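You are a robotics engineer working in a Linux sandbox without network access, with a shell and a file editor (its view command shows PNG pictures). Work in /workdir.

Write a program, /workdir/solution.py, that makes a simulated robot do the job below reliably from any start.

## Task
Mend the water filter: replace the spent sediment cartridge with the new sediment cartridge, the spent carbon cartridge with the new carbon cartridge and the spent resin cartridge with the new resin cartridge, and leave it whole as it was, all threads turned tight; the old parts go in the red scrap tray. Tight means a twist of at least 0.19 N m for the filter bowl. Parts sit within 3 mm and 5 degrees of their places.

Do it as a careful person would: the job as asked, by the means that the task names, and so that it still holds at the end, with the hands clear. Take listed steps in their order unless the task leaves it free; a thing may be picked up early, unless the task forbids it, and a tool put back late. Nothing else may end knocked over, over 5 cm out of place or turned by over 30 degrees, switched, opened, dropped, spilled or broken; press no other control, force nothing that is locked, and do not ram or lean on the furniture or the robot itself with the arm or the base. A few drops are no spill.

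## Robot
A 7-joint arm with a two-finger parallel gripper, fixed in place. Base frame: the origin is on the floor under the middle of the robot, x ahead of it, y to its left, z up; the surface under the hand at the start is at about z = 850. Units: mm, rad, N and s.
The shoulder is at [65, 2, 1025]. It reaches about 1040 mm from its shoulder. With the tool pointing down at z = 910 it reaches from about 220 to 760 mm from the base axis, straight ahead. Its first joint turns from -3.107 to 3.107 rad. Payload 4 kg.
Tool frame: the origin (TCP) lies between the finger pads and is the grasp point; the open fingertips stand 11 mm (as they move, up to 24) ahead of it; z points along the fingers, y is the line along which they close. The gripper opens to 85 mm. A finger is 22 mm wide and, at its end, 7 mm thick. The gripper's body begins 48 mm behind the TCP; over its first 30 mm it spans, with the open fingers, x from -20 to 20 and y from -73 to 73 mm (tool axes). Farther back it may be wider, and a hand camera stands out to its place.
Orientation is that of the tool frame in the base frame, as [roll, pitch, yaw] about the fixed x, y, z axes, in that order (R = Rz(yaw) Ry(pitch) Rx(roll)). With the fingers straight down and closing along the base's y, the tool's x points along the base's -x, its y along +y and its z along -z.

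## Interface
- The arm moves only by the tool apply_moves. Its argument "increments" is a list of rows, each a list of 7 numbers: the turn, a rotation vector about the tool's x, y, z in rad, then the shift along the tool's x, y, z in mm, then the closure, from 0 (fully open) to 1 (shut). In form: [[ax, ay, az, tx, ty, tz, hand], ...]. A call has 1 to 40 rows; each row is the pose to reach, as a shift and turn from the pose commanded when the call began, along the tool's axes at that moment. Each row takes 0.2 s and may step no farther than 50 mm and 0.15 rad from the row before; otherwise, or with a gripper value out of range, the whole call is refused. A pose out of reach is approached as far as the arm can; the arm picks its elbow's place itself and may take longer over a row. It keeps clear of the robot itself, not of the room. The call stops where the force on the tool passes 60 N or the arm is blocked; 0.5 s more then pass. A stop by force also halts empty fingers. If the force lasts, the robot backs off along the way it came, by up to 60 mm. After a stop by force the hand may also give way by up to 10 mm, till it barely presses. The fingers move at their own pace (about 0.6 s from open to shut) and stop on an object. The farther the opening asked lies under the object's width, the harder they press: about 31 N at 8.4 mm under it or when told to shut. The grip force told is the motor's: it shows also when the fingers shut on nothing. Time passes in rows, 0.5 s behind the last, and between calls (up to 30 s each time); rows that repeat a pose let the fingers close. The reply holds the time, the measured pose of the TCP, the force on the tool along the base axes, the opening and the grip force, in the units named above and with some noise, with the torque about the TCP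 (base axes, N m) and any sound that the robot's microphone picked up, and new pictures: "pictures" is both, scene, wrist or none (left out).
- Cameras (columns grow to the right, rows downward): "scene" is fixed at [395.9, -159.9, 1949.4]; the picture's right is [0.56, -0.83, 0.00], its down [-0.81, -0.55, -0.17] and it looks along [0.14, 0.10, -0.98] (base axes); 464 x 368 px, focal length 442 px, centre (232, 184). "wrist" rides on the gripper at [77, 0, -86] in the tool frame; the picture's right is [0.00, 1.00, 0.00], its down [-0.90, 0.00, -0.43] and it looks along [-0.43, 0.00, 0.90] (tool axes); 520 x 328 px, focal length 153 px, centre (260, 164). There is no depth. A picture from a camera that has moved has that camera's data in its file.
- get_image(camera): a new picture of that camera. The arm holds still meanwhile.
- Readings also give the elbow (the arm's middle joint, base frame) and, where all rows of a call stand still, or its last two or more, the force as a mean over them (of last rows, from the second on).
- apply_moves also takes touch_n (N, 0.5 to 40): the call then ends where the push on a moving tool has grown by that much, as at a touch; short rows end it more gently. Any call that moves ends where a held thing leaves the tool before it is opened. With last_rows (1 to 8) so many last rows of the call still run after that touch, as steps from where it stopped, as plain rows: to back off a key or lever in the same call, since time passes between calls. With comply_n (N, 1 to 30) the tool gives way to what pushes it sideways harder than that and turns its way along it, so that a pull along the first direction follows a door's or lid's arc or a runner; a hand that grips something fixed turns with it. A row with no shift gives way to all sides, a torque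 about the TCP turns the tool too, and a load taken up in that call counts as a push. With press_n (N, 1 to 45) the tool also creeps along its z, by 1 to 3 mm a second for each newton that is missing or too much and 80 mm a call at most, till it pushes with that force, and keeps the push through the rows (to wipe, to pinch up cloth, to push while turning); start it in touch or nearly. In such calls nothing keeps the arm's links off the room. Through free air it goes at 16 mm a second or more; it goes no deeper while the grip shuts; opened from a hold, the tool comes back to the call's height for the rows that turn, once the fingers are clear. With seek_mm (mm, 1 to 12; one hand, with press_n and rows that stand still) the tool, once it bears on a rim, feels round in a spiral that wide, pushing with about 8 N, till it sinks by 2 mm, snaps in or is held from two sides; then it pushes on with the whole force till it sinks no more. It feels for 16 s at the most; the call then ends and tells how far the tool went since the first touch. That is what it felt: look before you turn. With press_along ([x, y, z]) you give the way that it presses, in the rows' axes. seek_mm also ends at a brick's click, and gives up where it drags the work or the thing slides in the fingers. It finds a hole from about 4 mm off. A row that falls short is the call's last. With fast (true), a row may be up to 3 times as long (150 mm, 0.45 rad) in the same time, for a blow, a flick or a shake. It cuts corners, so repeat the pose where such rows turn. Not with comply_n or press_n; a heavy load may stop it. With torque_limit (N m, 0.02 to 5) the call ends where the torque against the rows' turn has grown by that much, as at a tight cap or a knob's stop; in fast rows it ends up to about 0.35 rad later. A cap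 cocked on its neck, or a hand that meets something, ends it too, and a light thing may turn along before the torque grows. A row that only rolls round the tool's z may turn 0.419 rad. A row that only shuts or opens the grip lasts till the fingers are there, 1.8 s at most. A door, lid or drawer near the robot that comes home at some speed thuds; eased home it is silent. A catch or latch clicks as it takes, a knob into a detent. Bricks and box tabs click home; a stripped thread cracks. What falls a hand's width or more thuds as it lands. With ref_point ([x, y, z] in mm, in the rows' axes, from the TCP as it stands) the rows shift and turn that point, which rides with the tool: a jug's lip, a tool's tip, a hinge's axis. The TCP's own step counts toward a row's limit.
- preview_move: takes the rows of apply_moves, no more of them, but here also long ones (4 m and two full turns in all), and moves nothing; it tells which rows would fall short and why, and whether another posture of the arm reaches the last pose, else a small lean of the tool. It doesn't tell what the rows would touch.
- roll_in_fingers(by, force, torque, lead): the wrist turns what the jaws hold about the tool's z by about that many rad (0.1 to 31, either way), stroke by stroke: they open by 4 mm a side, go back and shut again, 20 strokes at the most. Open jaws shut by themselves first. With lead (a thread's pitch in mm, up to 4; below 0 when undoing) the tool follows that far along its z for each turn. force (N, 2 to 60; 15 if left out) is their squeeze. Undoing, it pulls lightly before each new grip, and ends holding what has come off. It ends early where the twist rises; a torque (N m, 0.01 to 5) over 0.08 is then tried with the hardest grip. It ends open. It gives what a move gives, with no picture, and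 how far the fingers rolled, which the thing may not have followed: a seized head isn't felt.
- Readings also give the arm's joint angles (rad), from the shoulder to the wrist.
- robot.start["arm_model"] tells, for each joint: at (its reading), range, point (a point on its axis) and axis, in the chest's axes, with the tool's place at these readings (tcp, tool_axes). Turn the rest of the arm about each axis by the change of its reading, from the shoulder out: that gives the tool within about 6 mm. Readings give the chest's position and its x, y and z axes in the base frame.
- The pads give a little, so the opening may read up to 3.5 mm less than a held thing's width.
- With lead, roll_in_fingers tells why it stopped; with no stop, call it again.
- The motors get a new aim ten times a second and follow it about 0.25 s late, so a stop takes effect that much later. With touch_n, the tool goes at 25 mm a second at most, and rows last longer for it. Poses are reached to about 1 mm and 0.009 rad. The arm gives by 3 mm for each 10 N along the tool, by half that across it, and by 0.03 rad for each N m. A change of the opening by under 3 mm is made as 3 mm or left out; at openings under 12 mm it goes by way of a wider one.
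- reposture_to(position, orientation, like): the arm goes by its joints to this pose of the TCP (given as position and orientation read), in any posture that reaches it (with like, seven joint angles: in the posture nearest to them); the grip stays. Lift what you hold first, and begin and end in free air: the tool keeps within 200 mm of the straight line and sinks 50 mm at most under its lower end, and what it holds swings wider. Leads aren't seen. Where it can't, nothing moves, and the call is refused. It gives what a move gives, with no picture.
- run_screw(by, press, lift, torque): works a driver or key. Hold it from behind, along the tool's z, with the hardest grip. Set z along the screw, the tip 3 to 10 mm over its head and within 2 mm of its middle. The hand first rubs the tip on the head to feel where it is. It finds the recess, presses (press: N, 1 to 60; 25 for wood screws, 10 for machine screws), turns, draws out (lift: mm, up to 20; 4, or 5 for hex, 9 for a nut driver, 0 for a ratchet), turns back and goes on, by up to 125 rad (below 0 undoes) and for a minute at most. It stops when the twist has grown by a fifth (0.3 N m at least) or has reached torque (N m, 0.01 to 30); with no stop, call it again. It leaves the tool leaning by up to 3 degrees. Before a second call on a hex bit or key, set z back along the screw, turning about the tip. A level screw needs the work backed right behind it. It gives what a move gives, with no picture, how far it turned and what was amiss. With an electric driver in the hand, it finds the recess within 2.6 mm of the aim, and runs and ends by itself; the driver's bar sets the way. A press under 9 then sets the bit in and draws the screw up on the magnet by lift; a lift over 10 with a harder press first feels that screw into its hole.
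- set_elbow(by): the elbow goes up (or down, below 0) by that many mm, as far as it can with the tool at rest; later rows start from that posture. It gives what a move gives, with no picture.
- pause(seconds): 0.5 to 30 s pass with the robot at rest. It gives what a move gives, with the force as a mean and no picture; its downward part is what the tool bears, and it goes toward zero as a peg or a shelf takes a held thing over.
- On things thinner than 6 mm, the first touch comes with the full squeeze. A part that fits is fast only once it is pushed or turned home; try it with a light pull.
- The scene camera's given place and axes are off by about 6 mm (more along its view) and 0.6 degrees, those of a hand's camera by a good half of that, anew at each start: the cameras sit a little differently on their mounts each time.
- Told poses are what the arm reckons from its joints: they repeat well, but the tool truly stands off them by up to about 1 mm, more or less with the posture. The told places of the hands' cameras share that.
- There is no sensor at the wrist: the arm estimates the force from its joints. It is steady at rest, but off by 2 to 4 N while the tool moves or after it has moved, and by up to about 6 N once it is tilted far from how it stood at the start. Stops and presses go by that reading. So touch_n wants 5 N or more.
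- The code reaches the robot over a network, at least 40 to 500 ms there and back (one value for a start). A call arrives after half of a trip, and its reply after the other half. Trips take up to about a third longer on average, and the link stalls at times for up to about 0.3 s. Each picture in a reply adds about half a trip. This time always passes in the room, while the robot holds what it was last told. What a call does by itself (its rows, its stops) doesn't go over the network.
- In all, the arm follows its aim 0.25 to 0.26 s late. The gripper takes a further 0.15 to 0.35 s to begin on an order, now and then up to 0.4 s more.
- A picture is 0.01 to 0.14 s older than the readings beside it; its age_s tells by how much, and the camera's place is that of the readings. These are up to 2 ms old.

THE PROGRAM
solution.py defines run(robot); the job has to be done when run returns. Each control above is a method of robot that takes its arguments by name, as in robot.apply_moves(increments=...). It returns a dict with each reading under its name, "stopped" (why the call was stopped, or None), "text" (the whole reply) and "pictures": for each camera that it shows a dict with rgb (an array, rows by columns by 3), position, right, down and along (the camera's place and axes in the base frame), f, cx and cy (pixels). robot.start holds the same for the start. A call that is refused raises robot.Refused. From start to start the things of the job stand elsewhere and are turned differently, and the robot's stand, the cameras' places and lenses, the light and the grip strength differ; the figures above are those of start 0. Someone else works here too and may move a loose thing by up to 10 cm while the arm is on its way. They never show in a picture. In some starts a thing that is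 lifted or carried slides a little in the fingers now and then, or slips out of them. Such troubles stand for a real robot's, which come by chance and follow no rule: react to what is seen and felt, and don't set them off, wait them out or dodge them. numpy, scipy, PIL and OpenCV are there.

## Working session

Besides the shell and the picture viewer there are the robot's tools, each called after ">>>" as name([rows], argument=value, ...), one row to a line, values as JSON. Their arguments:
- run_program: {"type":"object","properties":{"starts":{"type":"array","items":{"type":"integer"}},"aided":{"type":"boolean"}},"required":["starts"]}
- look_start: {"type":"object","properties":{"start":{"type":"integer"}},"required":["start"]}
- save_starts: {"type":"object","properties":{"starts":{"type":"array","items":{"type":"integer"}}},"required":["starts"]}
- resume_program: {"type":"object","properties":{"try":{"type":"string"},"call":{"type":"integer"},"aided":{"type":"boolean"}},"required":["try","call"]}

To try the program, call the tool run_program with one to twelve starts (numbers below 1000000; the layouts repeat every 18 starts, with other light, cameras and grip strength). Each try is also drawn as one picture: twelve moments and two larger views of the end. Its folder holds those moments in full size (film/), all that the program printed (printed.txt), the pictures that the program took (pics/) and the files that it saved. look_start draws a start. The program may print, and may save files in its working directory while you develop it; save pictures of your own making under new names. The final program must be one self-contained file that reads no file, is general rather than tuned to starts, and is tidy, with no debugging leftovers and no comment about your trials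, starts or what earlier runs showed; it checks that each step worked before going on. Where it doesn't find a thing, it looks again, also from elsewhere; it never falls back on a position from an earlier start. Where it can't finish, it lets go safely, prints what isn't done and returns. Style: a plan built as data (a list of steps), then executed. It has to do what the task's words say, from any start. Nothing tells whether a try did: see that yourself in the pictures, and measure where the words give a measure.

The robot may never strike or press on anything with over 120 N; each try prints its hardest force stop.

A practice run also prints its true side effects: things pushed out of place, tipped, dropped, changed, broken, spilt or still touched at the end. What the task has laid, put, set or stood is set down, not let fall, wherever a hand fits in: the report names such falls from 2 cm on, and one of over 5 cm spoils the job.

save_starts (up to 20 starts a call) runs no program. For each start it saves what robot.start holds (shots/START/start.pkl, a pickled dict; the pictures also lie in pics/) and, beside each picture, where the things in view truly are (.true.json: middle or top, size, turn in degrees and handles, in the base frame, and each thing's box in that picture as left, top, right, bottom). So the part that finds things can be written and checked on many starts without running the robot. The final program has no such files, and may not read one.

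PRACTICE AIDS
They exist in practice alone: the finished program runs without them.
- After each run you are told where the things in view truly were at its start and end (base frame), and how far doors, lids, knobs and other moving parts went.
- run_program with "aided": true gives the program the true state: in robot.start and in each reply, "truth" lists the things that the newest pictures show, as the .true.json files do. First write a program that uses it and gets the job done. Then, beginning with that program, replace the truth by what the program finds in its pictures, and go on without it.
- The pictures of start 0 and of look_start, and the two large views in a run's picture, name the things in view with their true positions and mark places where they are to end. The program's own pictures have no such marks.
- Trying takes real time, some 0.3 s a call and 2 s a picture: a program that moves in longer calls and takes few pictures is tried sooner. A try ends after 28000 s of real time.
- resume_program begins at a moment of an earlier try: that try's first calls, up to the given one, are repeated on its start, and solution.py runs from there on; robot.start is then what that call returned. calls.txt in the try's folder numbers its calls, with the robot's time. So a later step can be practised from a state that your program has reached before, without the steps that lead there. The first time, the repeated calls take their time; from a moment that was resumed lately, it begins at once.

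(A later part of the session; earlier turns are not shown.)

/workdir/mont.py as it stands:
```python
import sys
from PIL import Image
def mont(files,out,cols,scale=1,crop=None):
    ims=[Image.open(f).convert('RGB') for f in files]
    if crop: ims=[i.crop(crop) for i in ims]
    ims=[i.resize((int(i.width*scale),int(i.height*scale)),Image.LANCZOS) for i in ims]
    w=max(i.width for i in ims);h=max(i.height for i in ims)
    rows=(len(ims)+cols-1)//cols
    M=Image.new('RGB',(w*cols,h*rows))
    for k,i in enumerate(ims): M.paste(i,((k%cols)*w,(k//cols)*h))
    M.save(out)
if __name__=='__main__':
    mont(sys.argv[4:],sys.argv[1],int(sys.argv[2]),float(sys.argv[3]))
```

View /workdir/v/a.png

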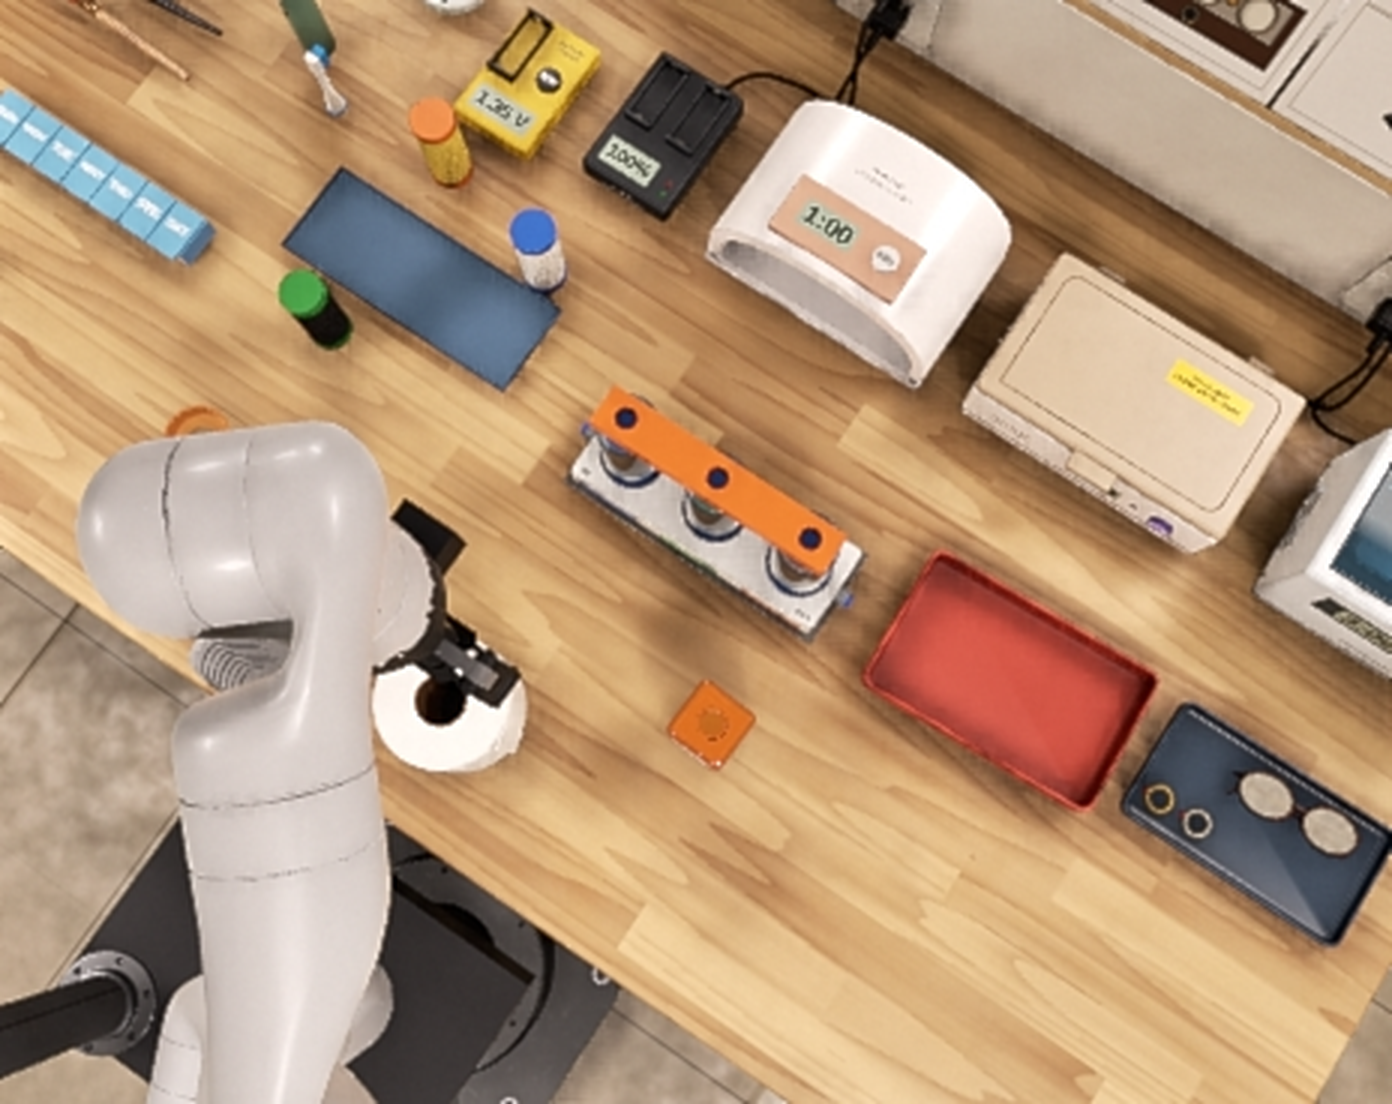

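View /workdir/v/b.png

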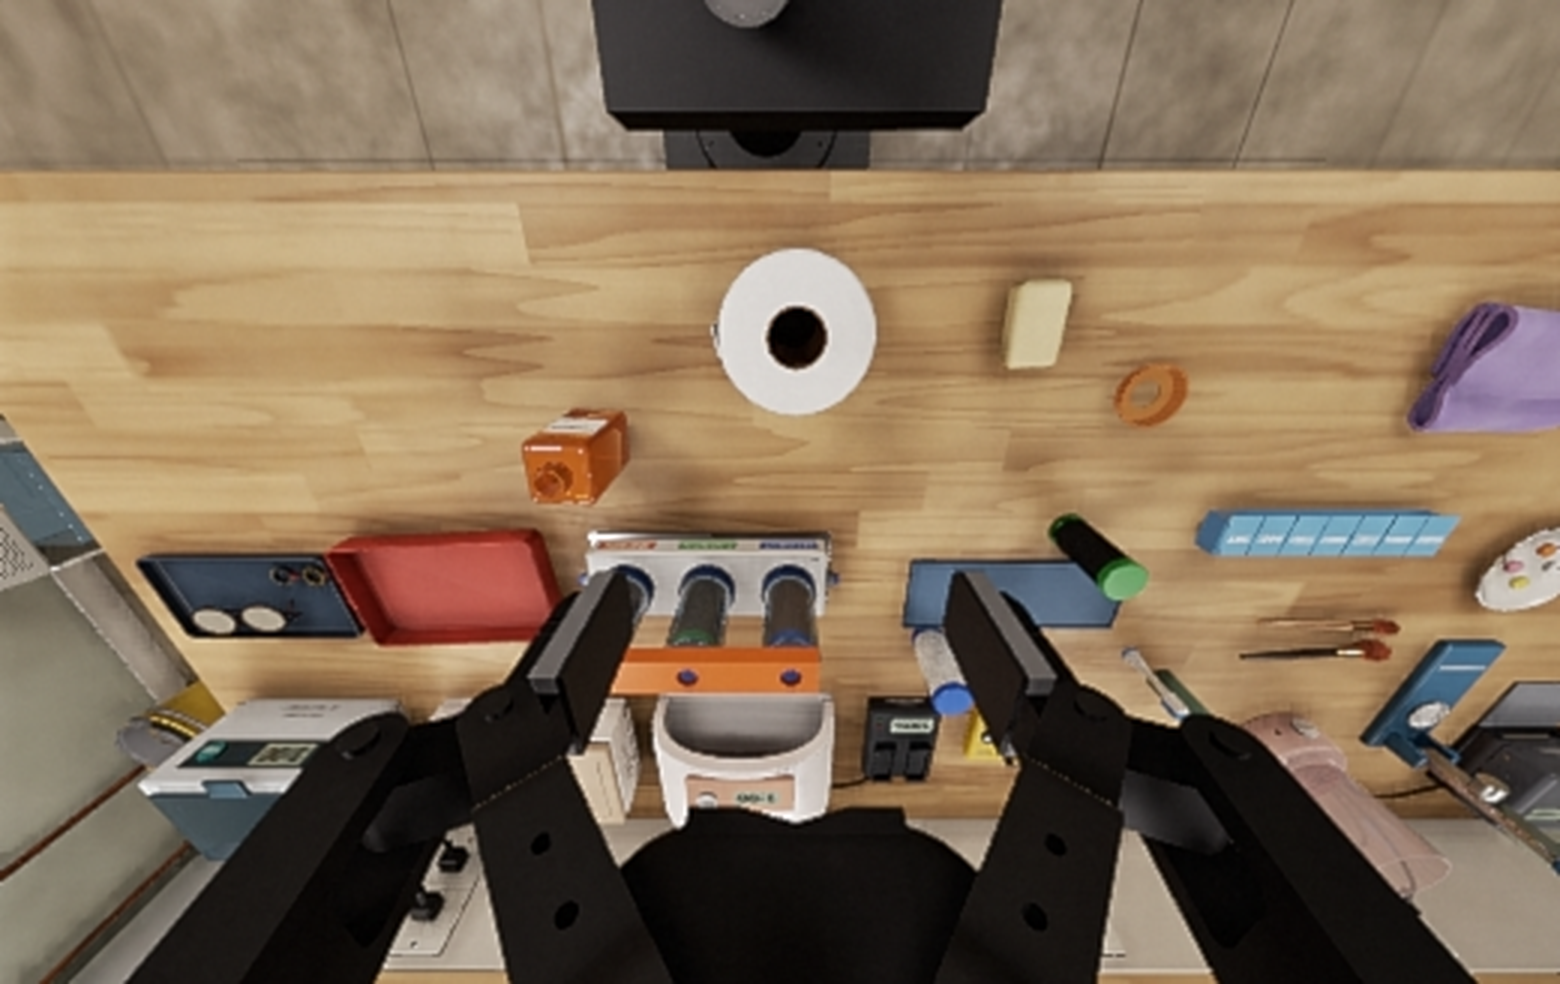

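View /workdir/v/c.png

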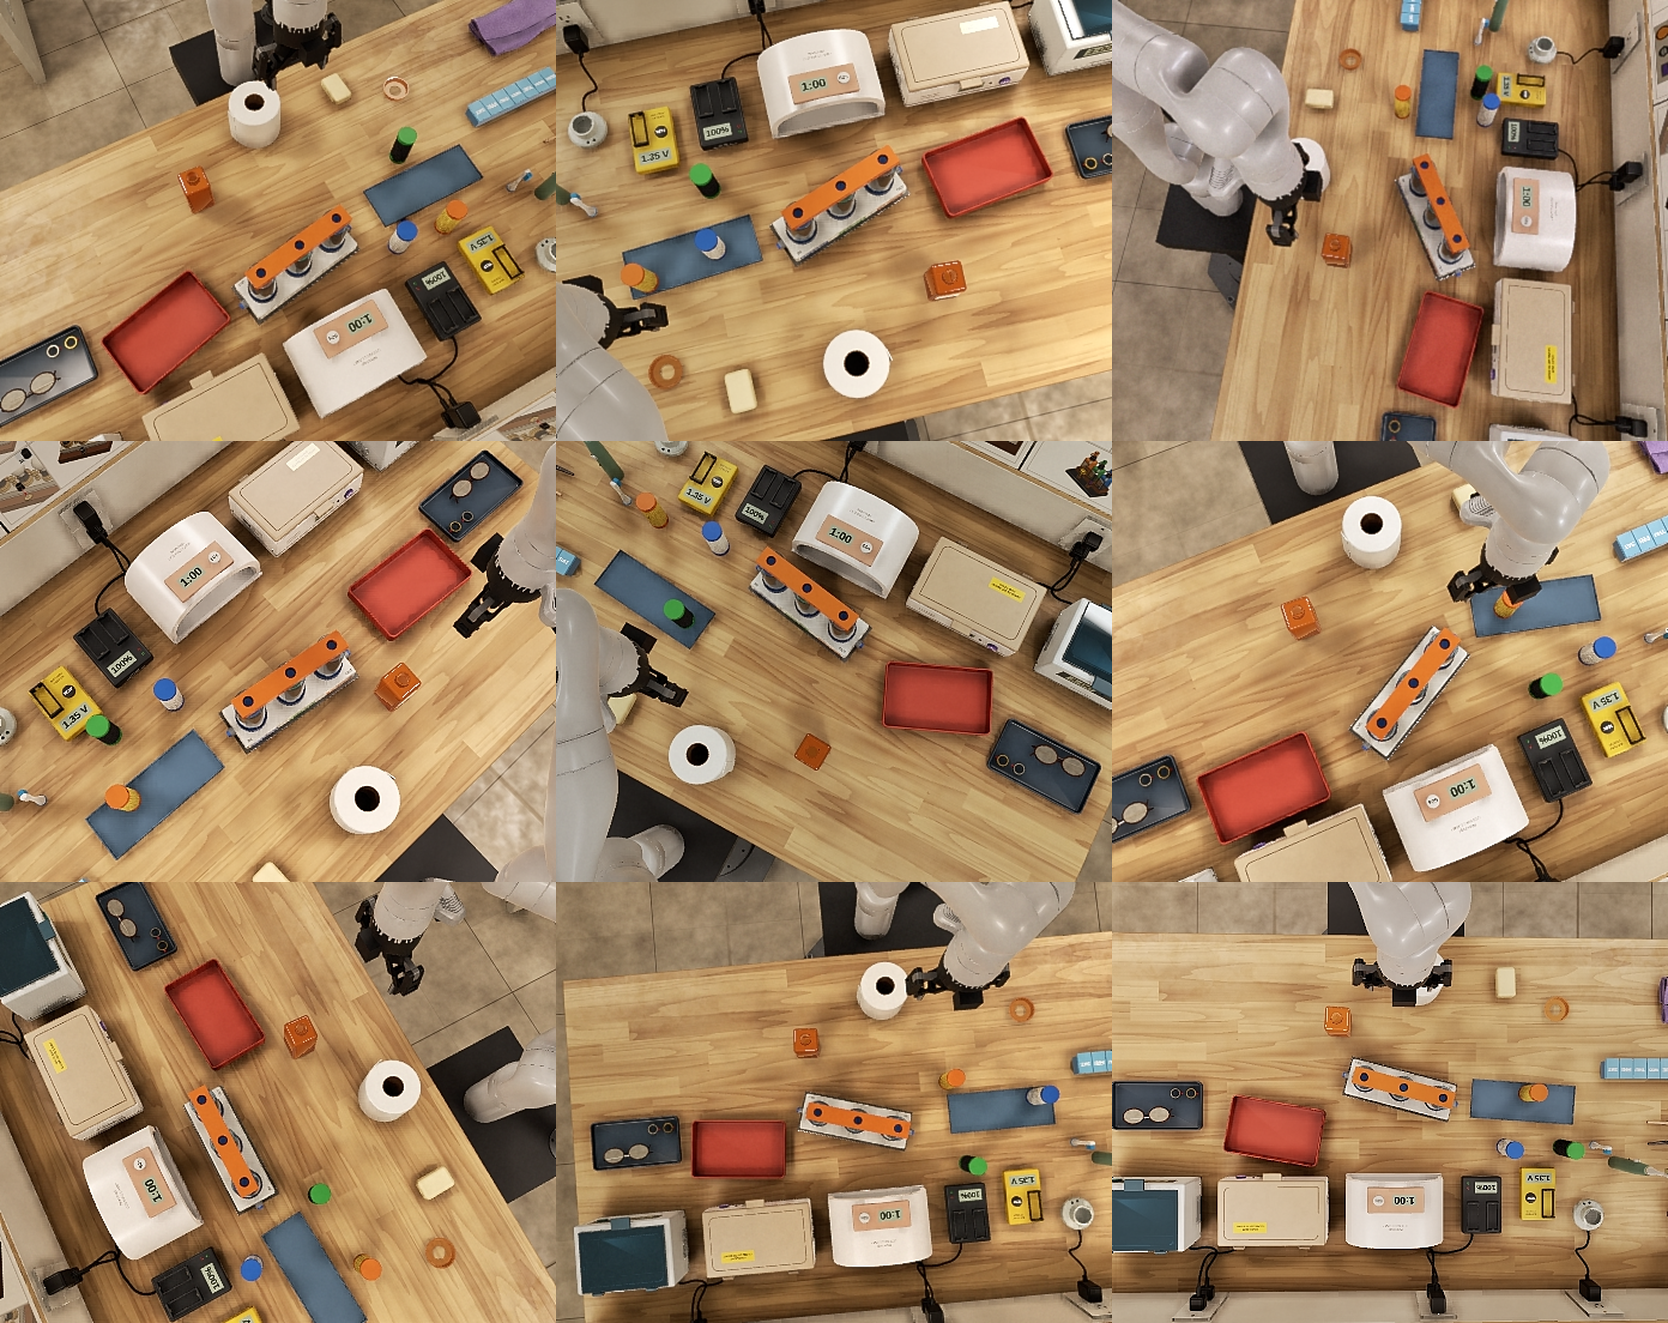

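View /workdir/v/d.png

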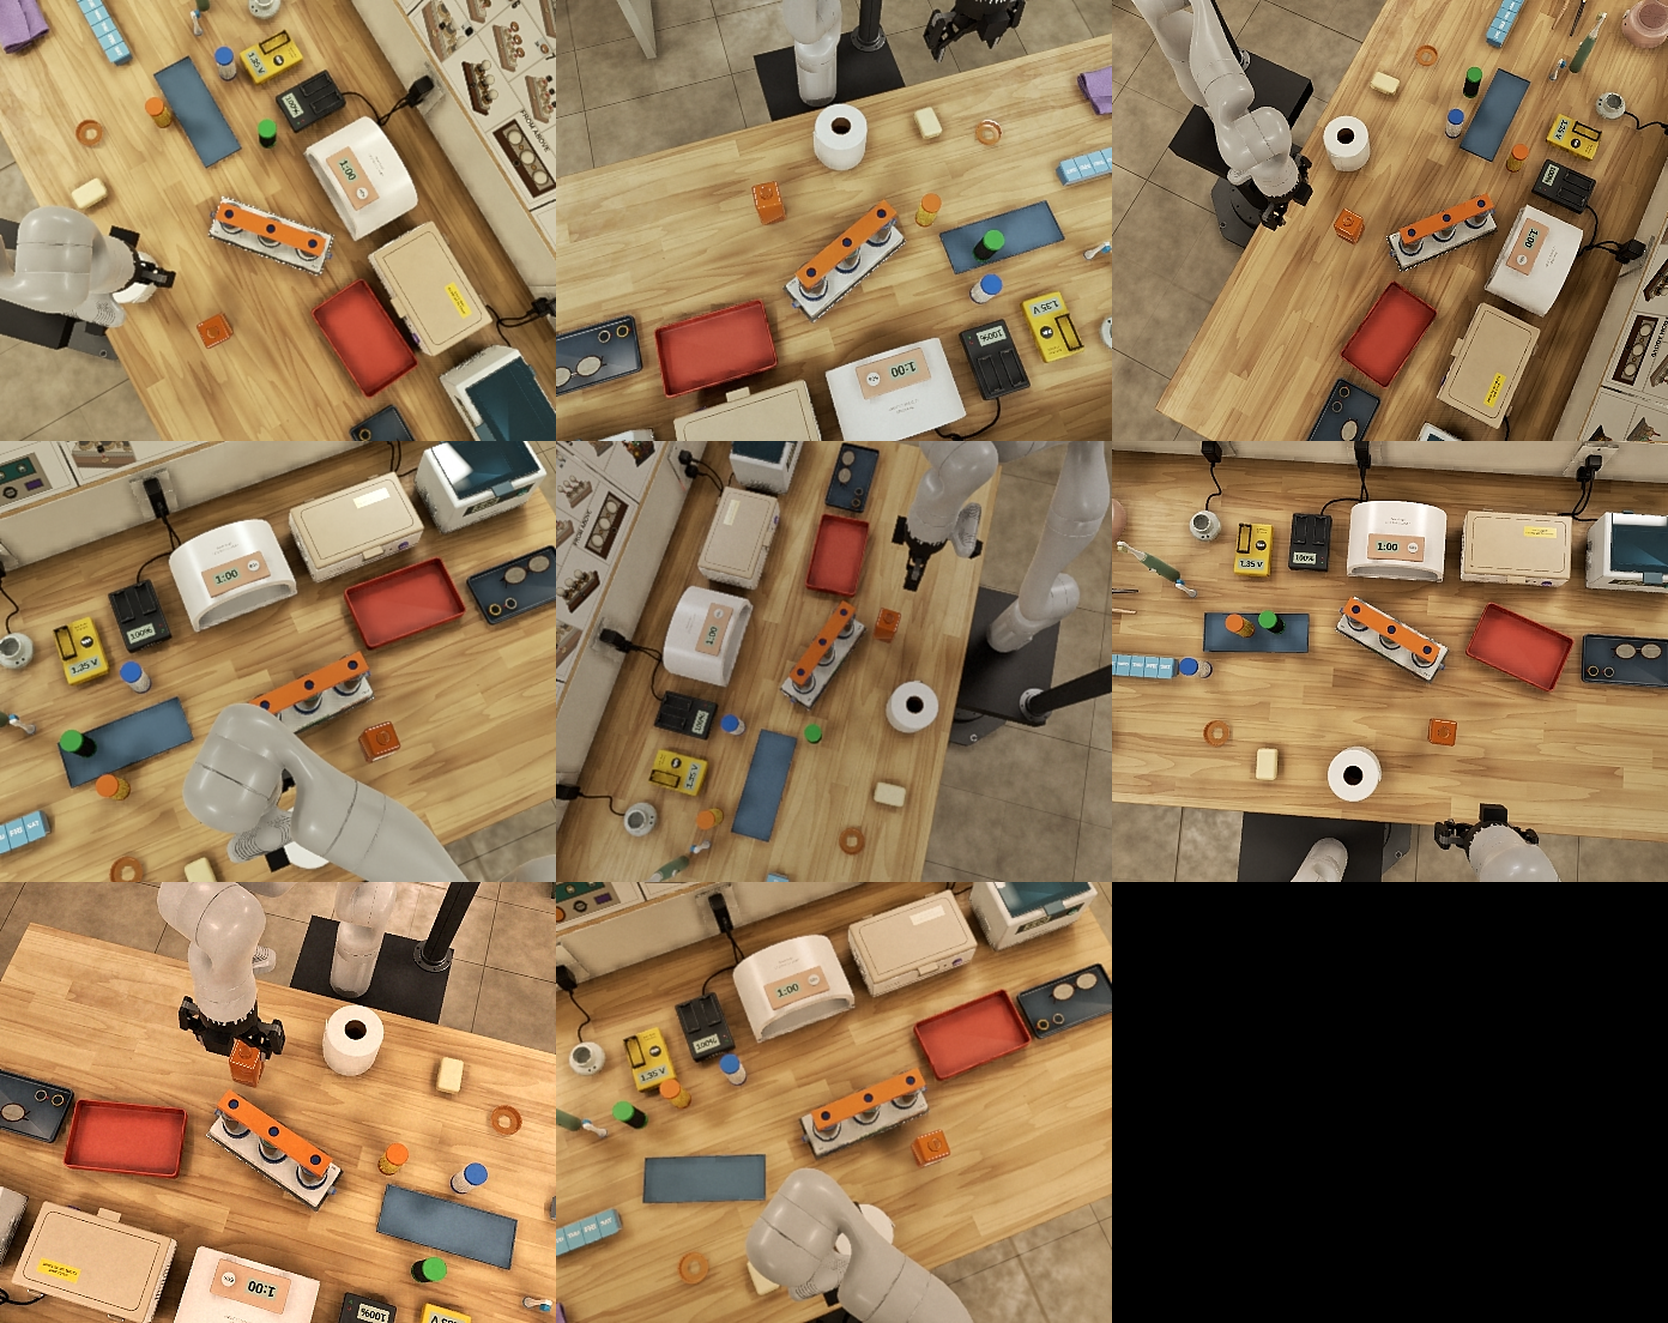

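```bash
cd /workdir; python3 - <<'E'
import json,pickle
for s in range(18):
    t=json.load(open(f'shots/{s}/pics/000_scene.true.json'))['things']
    t2=json.load(open(f'shots/{s}/pics/000_wrist.true.json'))['things']
    d=pickle.load(open(f'shots/{s}/start.pkl','rb'))
    print('---',s,d['position'],d['orientation'],d['joint angles'],d['pictures']['scene']['position'],d['pictures']['scene']['f'],d['pictures']['wrist']['f'])
    names={}
    for x in t+t2:
        if x['name'] in('filter bowl','steady bar','spent carbon cartridge','spent resin cartridge'): continue
        names[x['name']]=x
    print('   ','; '.join(f"{n.replace(' cartridge','')} {[int(v) for v in x.get('centre',x.get('top',[0]))]} {x.get('yaw') if 'new' not in n else ''}" for n,x in names.items()))
for s in [2]:
    for x in json.load(open(f'shots/{s}/pics/000_scene.true.json'))['things']:
        if 'size' not in x: print(x)
E
```

```text
--- 0 [375.7, 31.2, 1178.0] [3.138, 0.002, 3.141] [2.009, -0.492, 1.203, 1.45, 0.473, 1.845, 2.429] [ 395.9 -159.9 1949.4] 442.0 152.7
    water filter base [585, -44, 876] -90.0; new sediment [685, 203, 896] ; new carbon [538, 329, 896] ; new resin [719, 329, 896] ; spent sediment [585, 38, 932] -90.0; red scrap tray [605, -321, 854] -87.0; toilet roll [335, 40, 900] -77.0; empty shampoo bottle [435, -140, 907] -93.0; guest soap [335, 240, 862] -88.0
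--- 1 [376.3, -20.5, 1136.5] [-3.14, 0.004, -3.14] [-2.094, -0.569, -1.176, 1.541, -0.538, 1.803, -2.295] [ 848.1 -294.7 1884.5] 447.2 152.7
    water filter base [608, -132, 876] -80.0; new sediment [658, 72, 896] ; new carbon [487, 180, 896] ; new resin [665, 179, 896] ; spent sediment [594, -51, 932] -80.0; red scrap tray [606, -406, 854] -76.0; toilet roll [285, -60, 900] -77.0; empty shampoo bottle [385, -240, 907] -93.0; guest soap [285, 140, 862] -88.0; amber shade [345, 260, 857] -89.0
--- 2 [393.7, 238.0, 1136.0] [3.142, 0.0, -3.142] [0.501, 0.236, -0.155, 1.302, 0.035, 1.606, 2.491] [ 286.5  -31.3 1950.9] 505.5 152.7
    water filter base [561, -98, 876] -70.0; new sediment [537, 139, 901] ; new carbon [655, 129, 896] ; new resin [506, 268, 901] ; spent sediment [532, -21, 932] -70.0; red scrap tray [577, -379, 854] -82.0; amber shade [345, 260, 857] -89.0; guest soap [285, 140, 862] -88.0; saturday lid of the weekly pill box [482, 385, 874] None; new tray [535, 183, 854] 
--- 3 [348.8, -139.3, 1188.8] [3.141, -0.002, 3.141] [-0.11, 0.017, 0.356, 1.386, -0.007, 1.74, -2.677] [ 524.8 -368.5 1913.9] 404.5 152.7
    water filter base [587, -41, 876] -63.0; new sediment [688, 230, 896] ; new carbon [668, 302, 896] ; new resin [488, 231, 896] ; spent sediment [549, 32, 932] -63.0; red scrap tray [621, -314, 854] -102.0; empty shampoo bottle [385, -140, 907] -93.0; toilet roll [285, 40, 900] -77.0
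--- 4 [365.6, -279.0, 1163.3] [3.141, 0.0, -3.14] [-0.599, 0.243, 0.204, 1.206, -0.049, 1.698, -2.349] [ 323.3  139.1 1925.5] 505.5 152.7
    water filter base [510, -49, 876] -97.0; new sediment [644, 116, 896] ; new carbon [671, 240, 896] ; new resin [556, 285, 901] ; spent sediment [520, 33, 932] -97.0; red scrap tray [516, -366, 865] -93.0; empty shampoo bottle [385, -190, 907] -93.0; toilet roll [285, -10, 900] -77.0; gold ring [542, -525, 857] 90.0
--- 5 [371.4, 62.3, 1181.6] [-3.141, 0.0, -3.141] [2.059, -0.426, 1.255, 1.438, 0.417, 1.82, 2.417] [ 406.6 -210.8 1976.3] 473.9 152.7
    water filter base [636, -47, 876] -100.0; new sediment [664, 179, 896] ; new carbon [496, 164, 901] ; new resin [656, 321, 896] ; spent sediment [650, 34, 932] -100.0; red scrap tray [590, -356, 854] -67.0; toilet roll [285, -10, 900] -77.0; guest soap [285, 190, 862] -88.0; empty shampoo bottle [385, -190, 907] -93.0; new tray [505, 242, 854] 
--- 6 [502.9, 144.4, 1135.9] [3.142, 0.0, -3.141] [-0.084, 0.452, -0.714, 1.091, 0.293, 1.693, 2.599] [ 668.   -88.6 1969.9] 499.5 152.7
    water filter base [579, -7, 876] -61.0; new sediment [645, 330, 896] ; new carbon [667, 217, 896] ; new resin [502, 219, 901] ; spent sediment [540, 65, 932] -61.0; red scrap tray [637, -315, 854] -89.0; new tray [519, 276, 854] ; toilet roll [285, 40, 900] -77.0; guest soap [285, 240, 862] -88.0; nail lamp start button [767, -51, 958] None
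--- 7 [257.1, -274.5, 1136.0] [3.141, 0.0, -3.14] [-0.935, 0.056, 0.019, 1.513, -0.002, 1.574, -2.187] [ 576.1  -20.2 1917.1] 442.2 152.7
    water filter base [613, -162, 876] -90.0; new sediment [676, 60, 896] ; new carbon [502, 1, 896] ; new resin [486, 159, 896] ; spent sediment [613, -80, 932] -90.0; red scrap tray [513, -428, 865] -86.0; empty shampoo bottle [385, -290, 907] -93.0; toilet roll [285, -110, 900] -77.0
--- 8 [372.1, 57.1, 1204.4] [-3.141, 0.002, 3.141] [2.072, -0.414, 1.265, 1.354, 0.415, 1.89, 2.447] [ 581.5 -139.7 1990.5] 410.6 152.7
    water filter base [566, -97, 876] -106.0; new sediment [548, 317, 901] ; new carbon [685, 150, 896] ; new resin [494, 123, 896] ; spent sediment [589, -18, 932] -106.0; red scrap tray [605, -365, 854] -95.0; toilet roll [285, -10, 900] -77.0; guest soap [285, 190, 862] -88.0; empty shampoo bottle [385, -190, 907] -93.0; amber shade [345, 310, 857] -89.0
--- 9 [374.6, 30.5, 1218.2] [3.141, -0.002, -3.141] [2.007, -0.401, 1.279, 1.302, 0.412, 1.932, 2.543] [ 565.8   -6.  1999.5] 418.7 152.7
    water filter base [532, 49, 876] -105.0; new sediment [664, 292, 896] ; new carbon [665, 424, 896] ; new resin [540, 342, 901] ; spent sediment [553, 128, 932] -105.0; red scrap tray [626, -234, 854] -100.0; toilet roll [285, 90, 900] -77.0; empty shampoo bottle [385, -90, 907] -93.0
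--- 10 [150.4, -344.6, 1136.2] [-3.142, 0.0, 3.141] [-1.285, 0.099, 0.038, 1.464, -0.003, 1.578, -1.819] [ 184.1 -562.9 1978.7] 445.8 152.7
    water filter base [282, -533, 876] -94.0; new sediment [606, -343, 896] ; new carbon [482, -469, 896] ; new resin [465, -238, 896] ; spent sediment [288, -451, 932] -94.0; red scrap tray [130, -773, 854] -131.0; toilet roll [124, -279, 900] -122.0; empty shampoo bottle [67, -477, 907] -138.0; guest soap [265, -138, 862] -133.0; amber shade [392, -96, 857] -134.0
--- 11 [329.3, 181.3, 1181.0] [3.142, 0.0, -3.142] [0.606, 0.031, 0.019, 1.395, -0.002, 1.716, 2.555] [ 797.3 -180.3 1895.4] 447.8 152.7
    water filter base [537, -77, 876] -66.0; new sediment [671, 159, 896] ; new carbon [594, 194, 901] ; new resin [489, 109, 896] ; spent sediment [504, -2, 932] -66.0; red scrap tray [625, -358, 854] -90.0; guest soap [285, 190, 862] -88.0; toilet roll [285, -10, 900] -77.0; amber shade [345, 310, 857] -89.0; new tray [573, 247, 854] 
--- 12 [403.0, -187.4, 1135.5] [3.141, -0.002, -3.141] [-0.18, 0.185, 0.414, 1.377, -0.073, 1.597, -2.557] [ 748.1 -403.8 2260.1] 505.5 152.7
    water filter base [682, -50, 876] -130.0; new sediment [593, 203, 896] ; new carbon [587, 323, 896] ; new resin [765, 188, 896] ; spent sediment [736, 13, 932] -130.0; red scrap tray [675, -316, 865] -99.0; empty shampoo bottle [485, -140, 907] -93.0; toilet roll [385, 40, 900] -77.0
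--- 13 [363.2, 98.1, 1164.3] [-3.141, 0.0, -3.14] [2.091, -0.349, 1.316, 1.496, 0.34, 1.728, 2.409] [ 290.5   80.1 1980.2] 503.0 152.7
    water filter base [508, -51, 876] -87.0; new sediment [665, 228, 896] ; new carbon [585, 361, 901] ; new resin [488, 328, 896] ; spent sediment [504, 31, 932] -87.0; red scrap tray [621, -310, 854] -91.0; toilet roll [285, 40, 900] -77.0; guest soap [285, 240, 862] -88.0; empty shampoo bottle [385, -140, 907] -93.0; amber shade [345, 360, 857] -89.0
--- 14 [370.7, 67.2, 1158.9] [3.141, 0.002, 3.142] [2.056, -0.438, 1.251, 1.515, 0.422, 1.754, 2.388] [ 418.9  478.8 1959.6] 382.8 152.7
    water filter base [514, 216, 876] -110.0; new sediment [671, 432, 896] ; new carbon [488, 405, 896] ; new resin [658, 638, 896] ; spent sediment [542, 293, 932] -110.0; red scrap tray [549, -59, 865] -87.0; empty shampoo bottle [385, 110, 907] -93.0; toilet roll [285, 290, 900] -77.0
--- 15 [248.4, -283.4, 1185.5] [-3.14, 0.002, 3.14] [-0.56, 0.063, 0.473, 1.353, -0.03, 1.73, -2.115] [ 420.6 -150.4 2022.1] 427.1 152.7
    water filter base [583, -119, 876] -116.0; new sediment [485, 307, 896] ; new carbon [596, 147, 901] ; new resin [584, 216, 901] ; red scrap tray [584, -405, 854] -111.0; empty shampoo bottle [385, -240, 907] -93.0; toilet roll [285, -60, 900] -77.0
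--- 16 [452.9, -126.5, 1136.5] [-3.141, 0.0, 3.142] [0.042, 0.243, 0.489, 1.309, -0.113, 1.616, -2.712] [ 776.8   31.3 1917.8] 485.6 152.7
    water filter base [527, -46, 876] -109.0; new sediment [487, 301, 896] ; new carbon [660, 264, 896] ; new resin [490, 165, 896] ; spent sediment [554, 32, 932] -109.0; red scrap tray [578, -317, 865] -80.0; empty shampoo bottle [385, -140, 907] -93.0; toilet roll [285, 40, 900] -77.0; nail lamp start button [767, -51, 958] None
--- 17 [370.6, 65.4, 1136.3] [3.14, 0.0, 3.14] [-1.042, 0.312, -1.635, 1.536, 0.311, 1.623, 2.559] [ 347.1   35.5 1977.3] 471.5 152.7
    water filter base [550, -104, 876] -88.0; new sediment [723, 109, 896] ; new carbon [710, 326, 896] ; new resin [718, 230, 896] ; spent sediment [548, -22, 932] -88.0; red scrap tray [625, -373, 854] -89.0; toilet roll [335, -10, 900] -77.0; guest soap [335, 190, 862] -88.0; empty shampoo bottle [435, -190, 907] -93.0; amber shade [395, 310, 857] -89.0
{'name': 'saturday lid of the weekly pill box', 'centre': [482.0, 385.0, 874.0], 'handles': [[460.0, 385.0, 874.0]], 'moves': 'turns', 'axis': [0.0, 1.0, 0.0], 'pivot': [505.0, 385.0, 874.0], 'now': -0.0, 'shut_open': [0.0, 120.0]}
```

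```bash
cd /workdir; cat > lib0.py <<'E'
import numpy as np, pickle
from scipy.spatial.transform import Rotation as Rot
def down(yaw, lean=0.0):
    """tool down; yaw = direction in which the camera looks; lean>0 tips the fingers that way"""
    return (Rot.from_euler('z',yaw)*Rot.from_euler('y',-lean)*Rot.from_matrix(np.diag([-1.,1,-1]))).as_matrix()
class Arm:
    def __init__(s,robot):
        s.r=robot; s.last=robot.start; s.hand=0.0; s.n=0
    @property
    def p(s): return np.array(s.last['position'],float)
    @property
    def R(s): return Rot.from_euler('xyz',s.last['orientation']).as_matrix()
    def show(s,tag):
        l=s.last
        print(tag,'t',l['clock'],'p',l['position'],'o',l['orientation'],'F',l['contact_force'],'M',l['moment'],'open',l['opening'],'ff',l['finger_force'],'q',l['joint angles'],'STOP' if l['stopped'] else '',l['stopped'] or '')
    def go(s,p=None,R=None,hand=None,step=40,ang=0.14,settle=1,tag='go',**kw):
        if hand is not None: s.hand=hand
        p0,R0=s.p,s.R
        p=p0 if p is None else np.array(p,float); R=R0 if R is None else R
        d=R0.T@(p-p0); w=Rot.from_matrix(R0.T@R).as_rotvec()
        n=int(max(1,np.ceil(np.linalg.norm(d)/step),np.ceil(np.linalg.norm(w)/ang)))
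        rows=[[*(w*k/n),*(d*k/n),s.hand] for k in range(1,n+1)]
        rows+= [rows[-1]]*settle
        s.last=s.r.apply_moves(increments=[[float(v) for v in r] for r in rows],**kw)
        s.show(tag); return s.last
    def rel(s,rows,tag='rel',**kw):
        s.hand=rows[-1][6]
        s.last=s.r.apply_moves(increments=[[float(v) for v in r] for r in rows],**kw)
        s.show(tag); return s.last
    def grip(s,h,n=1,**kw):
        return s.rel([[0,0,0,0,0,0,h]]*n,tag='grip',**kw)
E
cat lib0.py > solution.py; cat >> solution.py <<'E'
def run(robot):
    a=Arm(robot)
    print(robot.start.get('truth'))
    a.go([560,-44,1150],down(0),pictures='both')
    print(a.last['text'])
    a.go([585,-44,1060],down(0),pictures='wrist')
    a.go([585,-44,1030],down(0),pictures='wrist')
    a.go([520,-44,1080],down(0,0.5))
    a.go([520,-14,1010],down(0,0.6),pictures='wrist')
    a.go([520,-14,1100],down(0,0.6))
    a.go([700,-44,1200],down(0,1.3),pictures='wrist')
    a.go([850,-44,1200],down(0,1.3),pictures='wrist')
    a.go([850,-244,1200],down(0,1.3),pictures='wrist')
    a.go([600,200,1150],down(0,0))
    a.go([640,260,1020],down(0,0),pictures='wrist')
    a.go([600,200,1150],down(0,0))
    a.go([600,-320,1100],down(0,0),pictures='both')
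E
```

```text
(no output)
```

>>> run_program(starts=[0], aided=true)

```text
start 0: the program ran to its end; ended at 22 s after 13 calls; force stops 0; side effects: none; picture: runs/002_start0/film.png
truly, at the start (base frame, mm): water filter base middle [585.0, -44.0, 876.0], turned -90.0 degrees; new sediment cartridge middle [685.0, 203.0, 896.0], turned -127.0 degrees; new carbon cartridge middle [538.0, 329.0, 896.0], turned -125.0 degrees; new resin cartridge middle [719.0, 329.0, 896.0], turned -13.0 degrees; steady bar middle [585.0, -44.0, 995.0], turned -90.0 degrees; filter bowl middle [585.0, 38.0, 943.0], turned -90.0 degrees; filter bowl middle [585.0, -44.0, 943.0], turned -90.0 degrees; filter bowl middle [585.0, -126.0, 943.0], turned -90.0 degrees; spent sediment cartridge middle [585.0, 38.0, 932.0], turned -90.0 degrees; spent carbon cartridge middle [585.0, -44.0, 932.0], turned -90.0 degrees; spent resin cartridge middle [585.0, -126.0, 932.0], turned -90.0 degrees; red scrap tray top [605.0, -321.0, 854.0], turned -87.0 degrees; toilet roll middle [335.0, 40.0, 900.0], turned -77.0 degrees; empty shampoo bottle middle [435.0, -140.0, 907.0], turned -93.0 degrees; guest soap middle [335.0, 240.0, 862.0], turned -88.0 degrees
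truly, at the end (base frame, mm): water filter base middle [585.0, -44.0, 876.0], turned -90.0 degrees; new sediment cartridge middle [685.0, 203.0, 896.0], turned -127.0 degrees; new carbon cartridge middle [538.0, 329.0, 896.0], turned -125.0 degrees; new resin cartridge middle [719.0, 329.0, 896.0], turned -13.0 degrees; steady bar middle [585.0, -44.0, 995.0], turned -90.0 degrees; filter bowl middle [585.0, 38.0, 943.0], turned -90.0 degrees; filter bowl middle [585.0, -44.0, 943.0], turned -90.0 degrees; filter bowl middle [585.0, -126.0, 943.0], turned -90.0 degrees; spent sediment cartridge middle [585.0, 38.0, 932.0], turned -90.0 degrees; spent carbon cartridge middle [585.0, -44.0, 932.0], turned -90.0 degrees; spent resin cartridge middle [585.0, -126.0, 932.0], turned -90.0 degrees; red scrap tray top [605.0, -321.0, 854.0], turned -87.0 degrees; empty shampoo bottle middle [435.0, -140.0, 907.0], turned -93.0 degrees; red scrap tray middle [605.0, -321.0, 865.0], turned -87.0 degrees; nail lamp start button middle [817.0, -51.0, 958.0], slid to -0.0 (shut 0.0, open 3.0); uv sanitizer lid middle [849.0, -280.0, 922.0], turned to -0.0 degrees (shut 0.0, open 105.0)
truly, parts that move: nail lamp start button slides from 0 (shut) to 3 (open) mm: -0 at the start, -0 to -0 on the way, -0 at the end; uv sanitizer lid turns from 0 (shut) to 105 (open) degrees: -0 at the start, -0 to -0 on the way, -0 at the end; uv sanitizer start button slides from 0 (shut) to 3 (open) mm: -0 at the start, -0 to -0 on the way, -0 at the end; battery tester button slides from 0 (shut) to 3 (open) mm: -0 at the start, -0 to -0 on the way, -0 at the end
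1
position: [559.9, -44.3, 1149.3]
orientation: [-3.14, -0.003, 3.142]
contact_force: [-1.2, 0.1, -1.0]
moment: [-0.03, -0.29, 0.01]
opening: 85.0
finger_force: 0.0
joint angles: [2.503, -0.773, 1.635, 0.925, 0.86, 1.979, 2.731]
elbow: [298.8, -163.0, 1330.2]
joints allow a turn about the tool's z of: [6.283, -0.349]
chest position: [0.0, -0.1, 1024.7]
chest axes: [[1.0, 0.0, 0.0], [0.0, 1.0, 0.0], [0.0, 0.0, 1.0]]
go t 3.7 p [585.0, -43.9, 1060.7] o [3.14, 0.003, -3.142] F [-1.1, 0.0, -0.1] M [-0.11, -0.16, 0.06] open 85.0 ff 0.1 q [2.459, -0.873, 1.667, 1.129, 0.895, 1.777, 2.656]  
go t 4.7 p [584.9, -43.9, 1030.2] o [-3.141, 0.0, 3.141] F [-0.8, 0.6, -1.7] M [-0.19, -0.19, 0.22] open 85.0 ff 0.1 q [2.438, -0.897, 1.688, 1.21, 0.901, 1.705, 2.628]  
go t 6.3 p [520.1, -44.0, 1079.6] o [-3.14, 0.499, 3.14] F [0.6, 0.2, -0.3] M [-0.08, -0.03, -0.12] open 85.0 ff 0.0 q [1.829, -0.686, 1.229, 1.864, 0.984, 1.182, 2.363]  
go t 7.4 p [519.9, -14.4, 1010.5] o [3.14, 0.599, -3.137] F [0.7, -0.2, -0.5] M [-0.02, -0.08, 0.07] open 85.0 ff 0.1 q [1.868, -0.646, 1.365, 2.136, 1.225, 0.878, 2.061]  
go t 8.8 p [519.6, -13.8, 1100.0] o [3.138, 0.601, 3.136] F [0.1, -1.2, 0.3] M [0.05, 0.04, 0.05] open 85.0 ff 0.0 q [1.784, -0.621, 1.148, 1.923, 1.011, 1.094, 2.262]  
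go t 11.2 p [700.4, -42.8, 1200.0] o [-3.131, 1.304, -3.128] F [0.6, 0.0, 0.0] M [-0.18, -0.15, 0.01] open 85.0 ff 0.0 q [1.958, -0.745, 1.443, 1.95, 2.142, 0.719, 1.583]  
go t 12.8 p [849.7, -45.4, 1198.8] o [3.131, 1.297, 3.133] F [-0.4, -0.8, -0.5] M [0.06, -0.13, -0.07] open 85.0 ff 0.0 q [2.337, -0.878, 1.742, 1.468, 2.039, 0.604, 1.862]  
go t 14.8 p [849.0, -244.3, 1201.3] o [-3.128, 1.302, -3.135] F [-1.5, -1.0, 0.0] M [-0.02, -0.18, -0.01] open 85.0 ff 0.2 q [2.08, -1.054, 1.604, 1.25, 1.566, 0.452, 2.632]  
go t 17.9 p [621.8, 158.7, 1155.6] o [3.138, 0.121, -3.142] F [-0.2, 0.3, -0.7] M [-0.08, -0.11, -0.04] open 85.0 ff 0.1 q [3.058, -0.841, 1.709, 0.646, 1.068, 1.963, 2.517]  
go t 18.6 p [623.8, 163.9, 1146.3] o [3.131, 0.115, 3.132] F [-1.4, 0.7, -0.6] M [-0.29, -0.13, -0.11] open 85.0 ff 0.1 q [3.056, -0.853, 1.707, 0.663, 1.063, 1.946, 2.491]  
go t 19.4 p [622.7, 164.1, 1146.3] o [3.133, 0.113, 3.132] F [-1.4, 0.2, -1.1] M [-0.1, -0.25, 0.05] open 85.0 ff 0.1 q [3.054, -0.873, 1.637, 0.667, 1.122, 1.97, 2.473]  
go t 22.1 p [605.1, -199.8, 1110.3] o [3.136, 0.026, -3.14] F [-0.7, 0.1, -0.6] M [-0.11, -0.06, 0.01] open 85.0 ff 0.0 q [2.409, -0.988, 1.454, 0.691, 1.248, 2.051, 3.065]
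```

```bash
cd /workdir; ls runs/002_start0 runs/002_start0/pics; cat runs/002_start0/calls.txt | cut -c1-200; head -20 runs/002_start0/printed.txt | cut -c1-400
```

```text
runs/002_start0:
calls.txt
film
film.png
pics
printed.txt
solution.py

runs/002_start0/pics:
000_scene.json
000_scene.png
000_wrist.json
000_wrist.png
001_scene.json
001_scene.png
001_wrist.json
001_wrist.png
002_wrist.json
002_wrist.png
003_wrist.json
003_wrist.png
005_wrist.json
005_wrist.png
008_wrist.json
008_wrist.png
009_wrist.json
009_wrist.png
011_wrist.json
011_wrist.png
014_wrist.json
014_wrist.png
016_scene.json
016_scene.png
016_wrist.json
016_wrist.png
1 2.1 s apply_moves
2 3.7 s apply_moves
3 4.7 s apply_moves
4 6.3 s apply_moves
5 7.4 s apply_moves
6 8.8 s apply_moves
7 11.2 s apply_moves
8 12.8 s apply_moves
9 14.8 s apply_moves
10 17.9 s apply_moves
11 18.6 s apply_moves
12 19.4 s apply_moves
13 22.1 s apply_moves
[{'name': 'water filter base', 'centre': [585.0, -44.0, 876.0], 'size': [268.0, 92.0, 52.0], 'yaw': -90.0, 'tilt': 0, 'foot_top_z': [850.0, 902.0]}, {'name': 'new sediment cartridge', 'centre': [685.0, 203.0, 896.0], 'size': [38.0, 38.0, 92.0], 'yaw': -127.0, 'tilt': 0, 'foot_top_z': [850.0, 942.0]}, {'name': 'new carbon cartridge', 'centre': [538.0, 329.0, 896.0], 'size': [38.0, 38.0, 92.0], 'yaw
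go t 2.1 p [559.9, -44.3, 1149.3] o [-3.14, -0.003, 3.142] F [-1.2, 0.1, -1.0] M [-0.03, -0.29, 0.01] open 85.0 ff 0.0 q [2.503, -0.773, 1.635, 0.925, 0.86, 1.979, 2.731]  
clock: 2.1
position: [559.9, -44.3, 1149.3]
orientation: [-3.14, -0.003, 3.142]
contact_force: [-1.2, 0.1, -1.0]
moment: [-0.03, -0.29, 0.01]
opening: 85.0
finger_force: 0.0
joint angles: [2.503, -0.773, 1.635, 0.925, 0.86, 1.979, 2.731]
elbow: [298.8, -163.0, 1330.2]
joints allow a turn about the tool's z of: [6.283, -0.349]
chest position: [0.0, -0.1, 1024.7]
chest axes: [[1.0, 0.0, 0.0], [0.0, 1.0, 0.0], [0.0, 0.0, 1.0]]
go t 3.7 p [585.0, -43.9, 1060.7] o [3.14, 0.003, -3.142] F [-1.1, 0.0, -0.1] M [-0.11, -0.16, 0.06] open 85.0 ff 0.1 q [2.459, -0.873, 1.667, 1.129, 0.895, 1.777, 2.656]  
go t 4.7 p [584.9, -43.9, 1030.2] o [-3.141, 0.0, 3.141] F [-0.8, 0.6, -1.7] M [-0.19, -0.19, 0.22] open 85.0 ff 0.1 q [2.438, -0.897, 1.688, 1.21, 0.901, 1.705, 2.628]  
go t 6.3 p [520.1, -44.0, 1079.6] o [-3.14, 0.499, 3.14] F [0.6, 0.2, -0.3] M [-0.08, -0.03, -0.12] open 85.0 ff 0.0 q [1.829, -0.686, 1.229, 1.864, 0.984, 1.182, 2.363]  
go t 7.4 p [519.9, -14.4, 1010.5] o [3.14, 0.599, -3.137] F [0.7, -0.2, -0.5] M [-0.02, -0.08, 0.07] open 85.0 ff 0.1 q [1.868, -0.646, 1.365, 2.136, 1.225, 0.878, 2.061]  
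go t 8.8 p [519.6, -13.8, 1100.0] o [3.138, 0.601, 3.136] F [0.1, -1.2, 0.3] M [0.05, 0.04, 0.05] open 85.0 ff 0.0 q [1.784, -0.621, 1.148, 1.923, 1.011, 1.094, 2.262]  
go t 11.2 p [700.4, -42.8, 1200.0] o [-3.131, 1.304, -3.128] F [0.6, 0.0, 0.0] M [-0.18, -0.15, 0.01] open 85.0 ff 0.0 q [1.958, -0.745, 1.443, 1.95, 2.142, 0.719, 1.583]  
```

```bash
cd /workdir; P=runs/002_start0/pics; python3 mont.py v/a.png 2 1.8 $P/00{1,2,3,5}_wrist.png;  python3 mont.py v/b.png 1 3 $P/009_wrist.png; python3 mont.py v/c.png 1 3 $P/005_wrist.png
```

```text
(no output)
```

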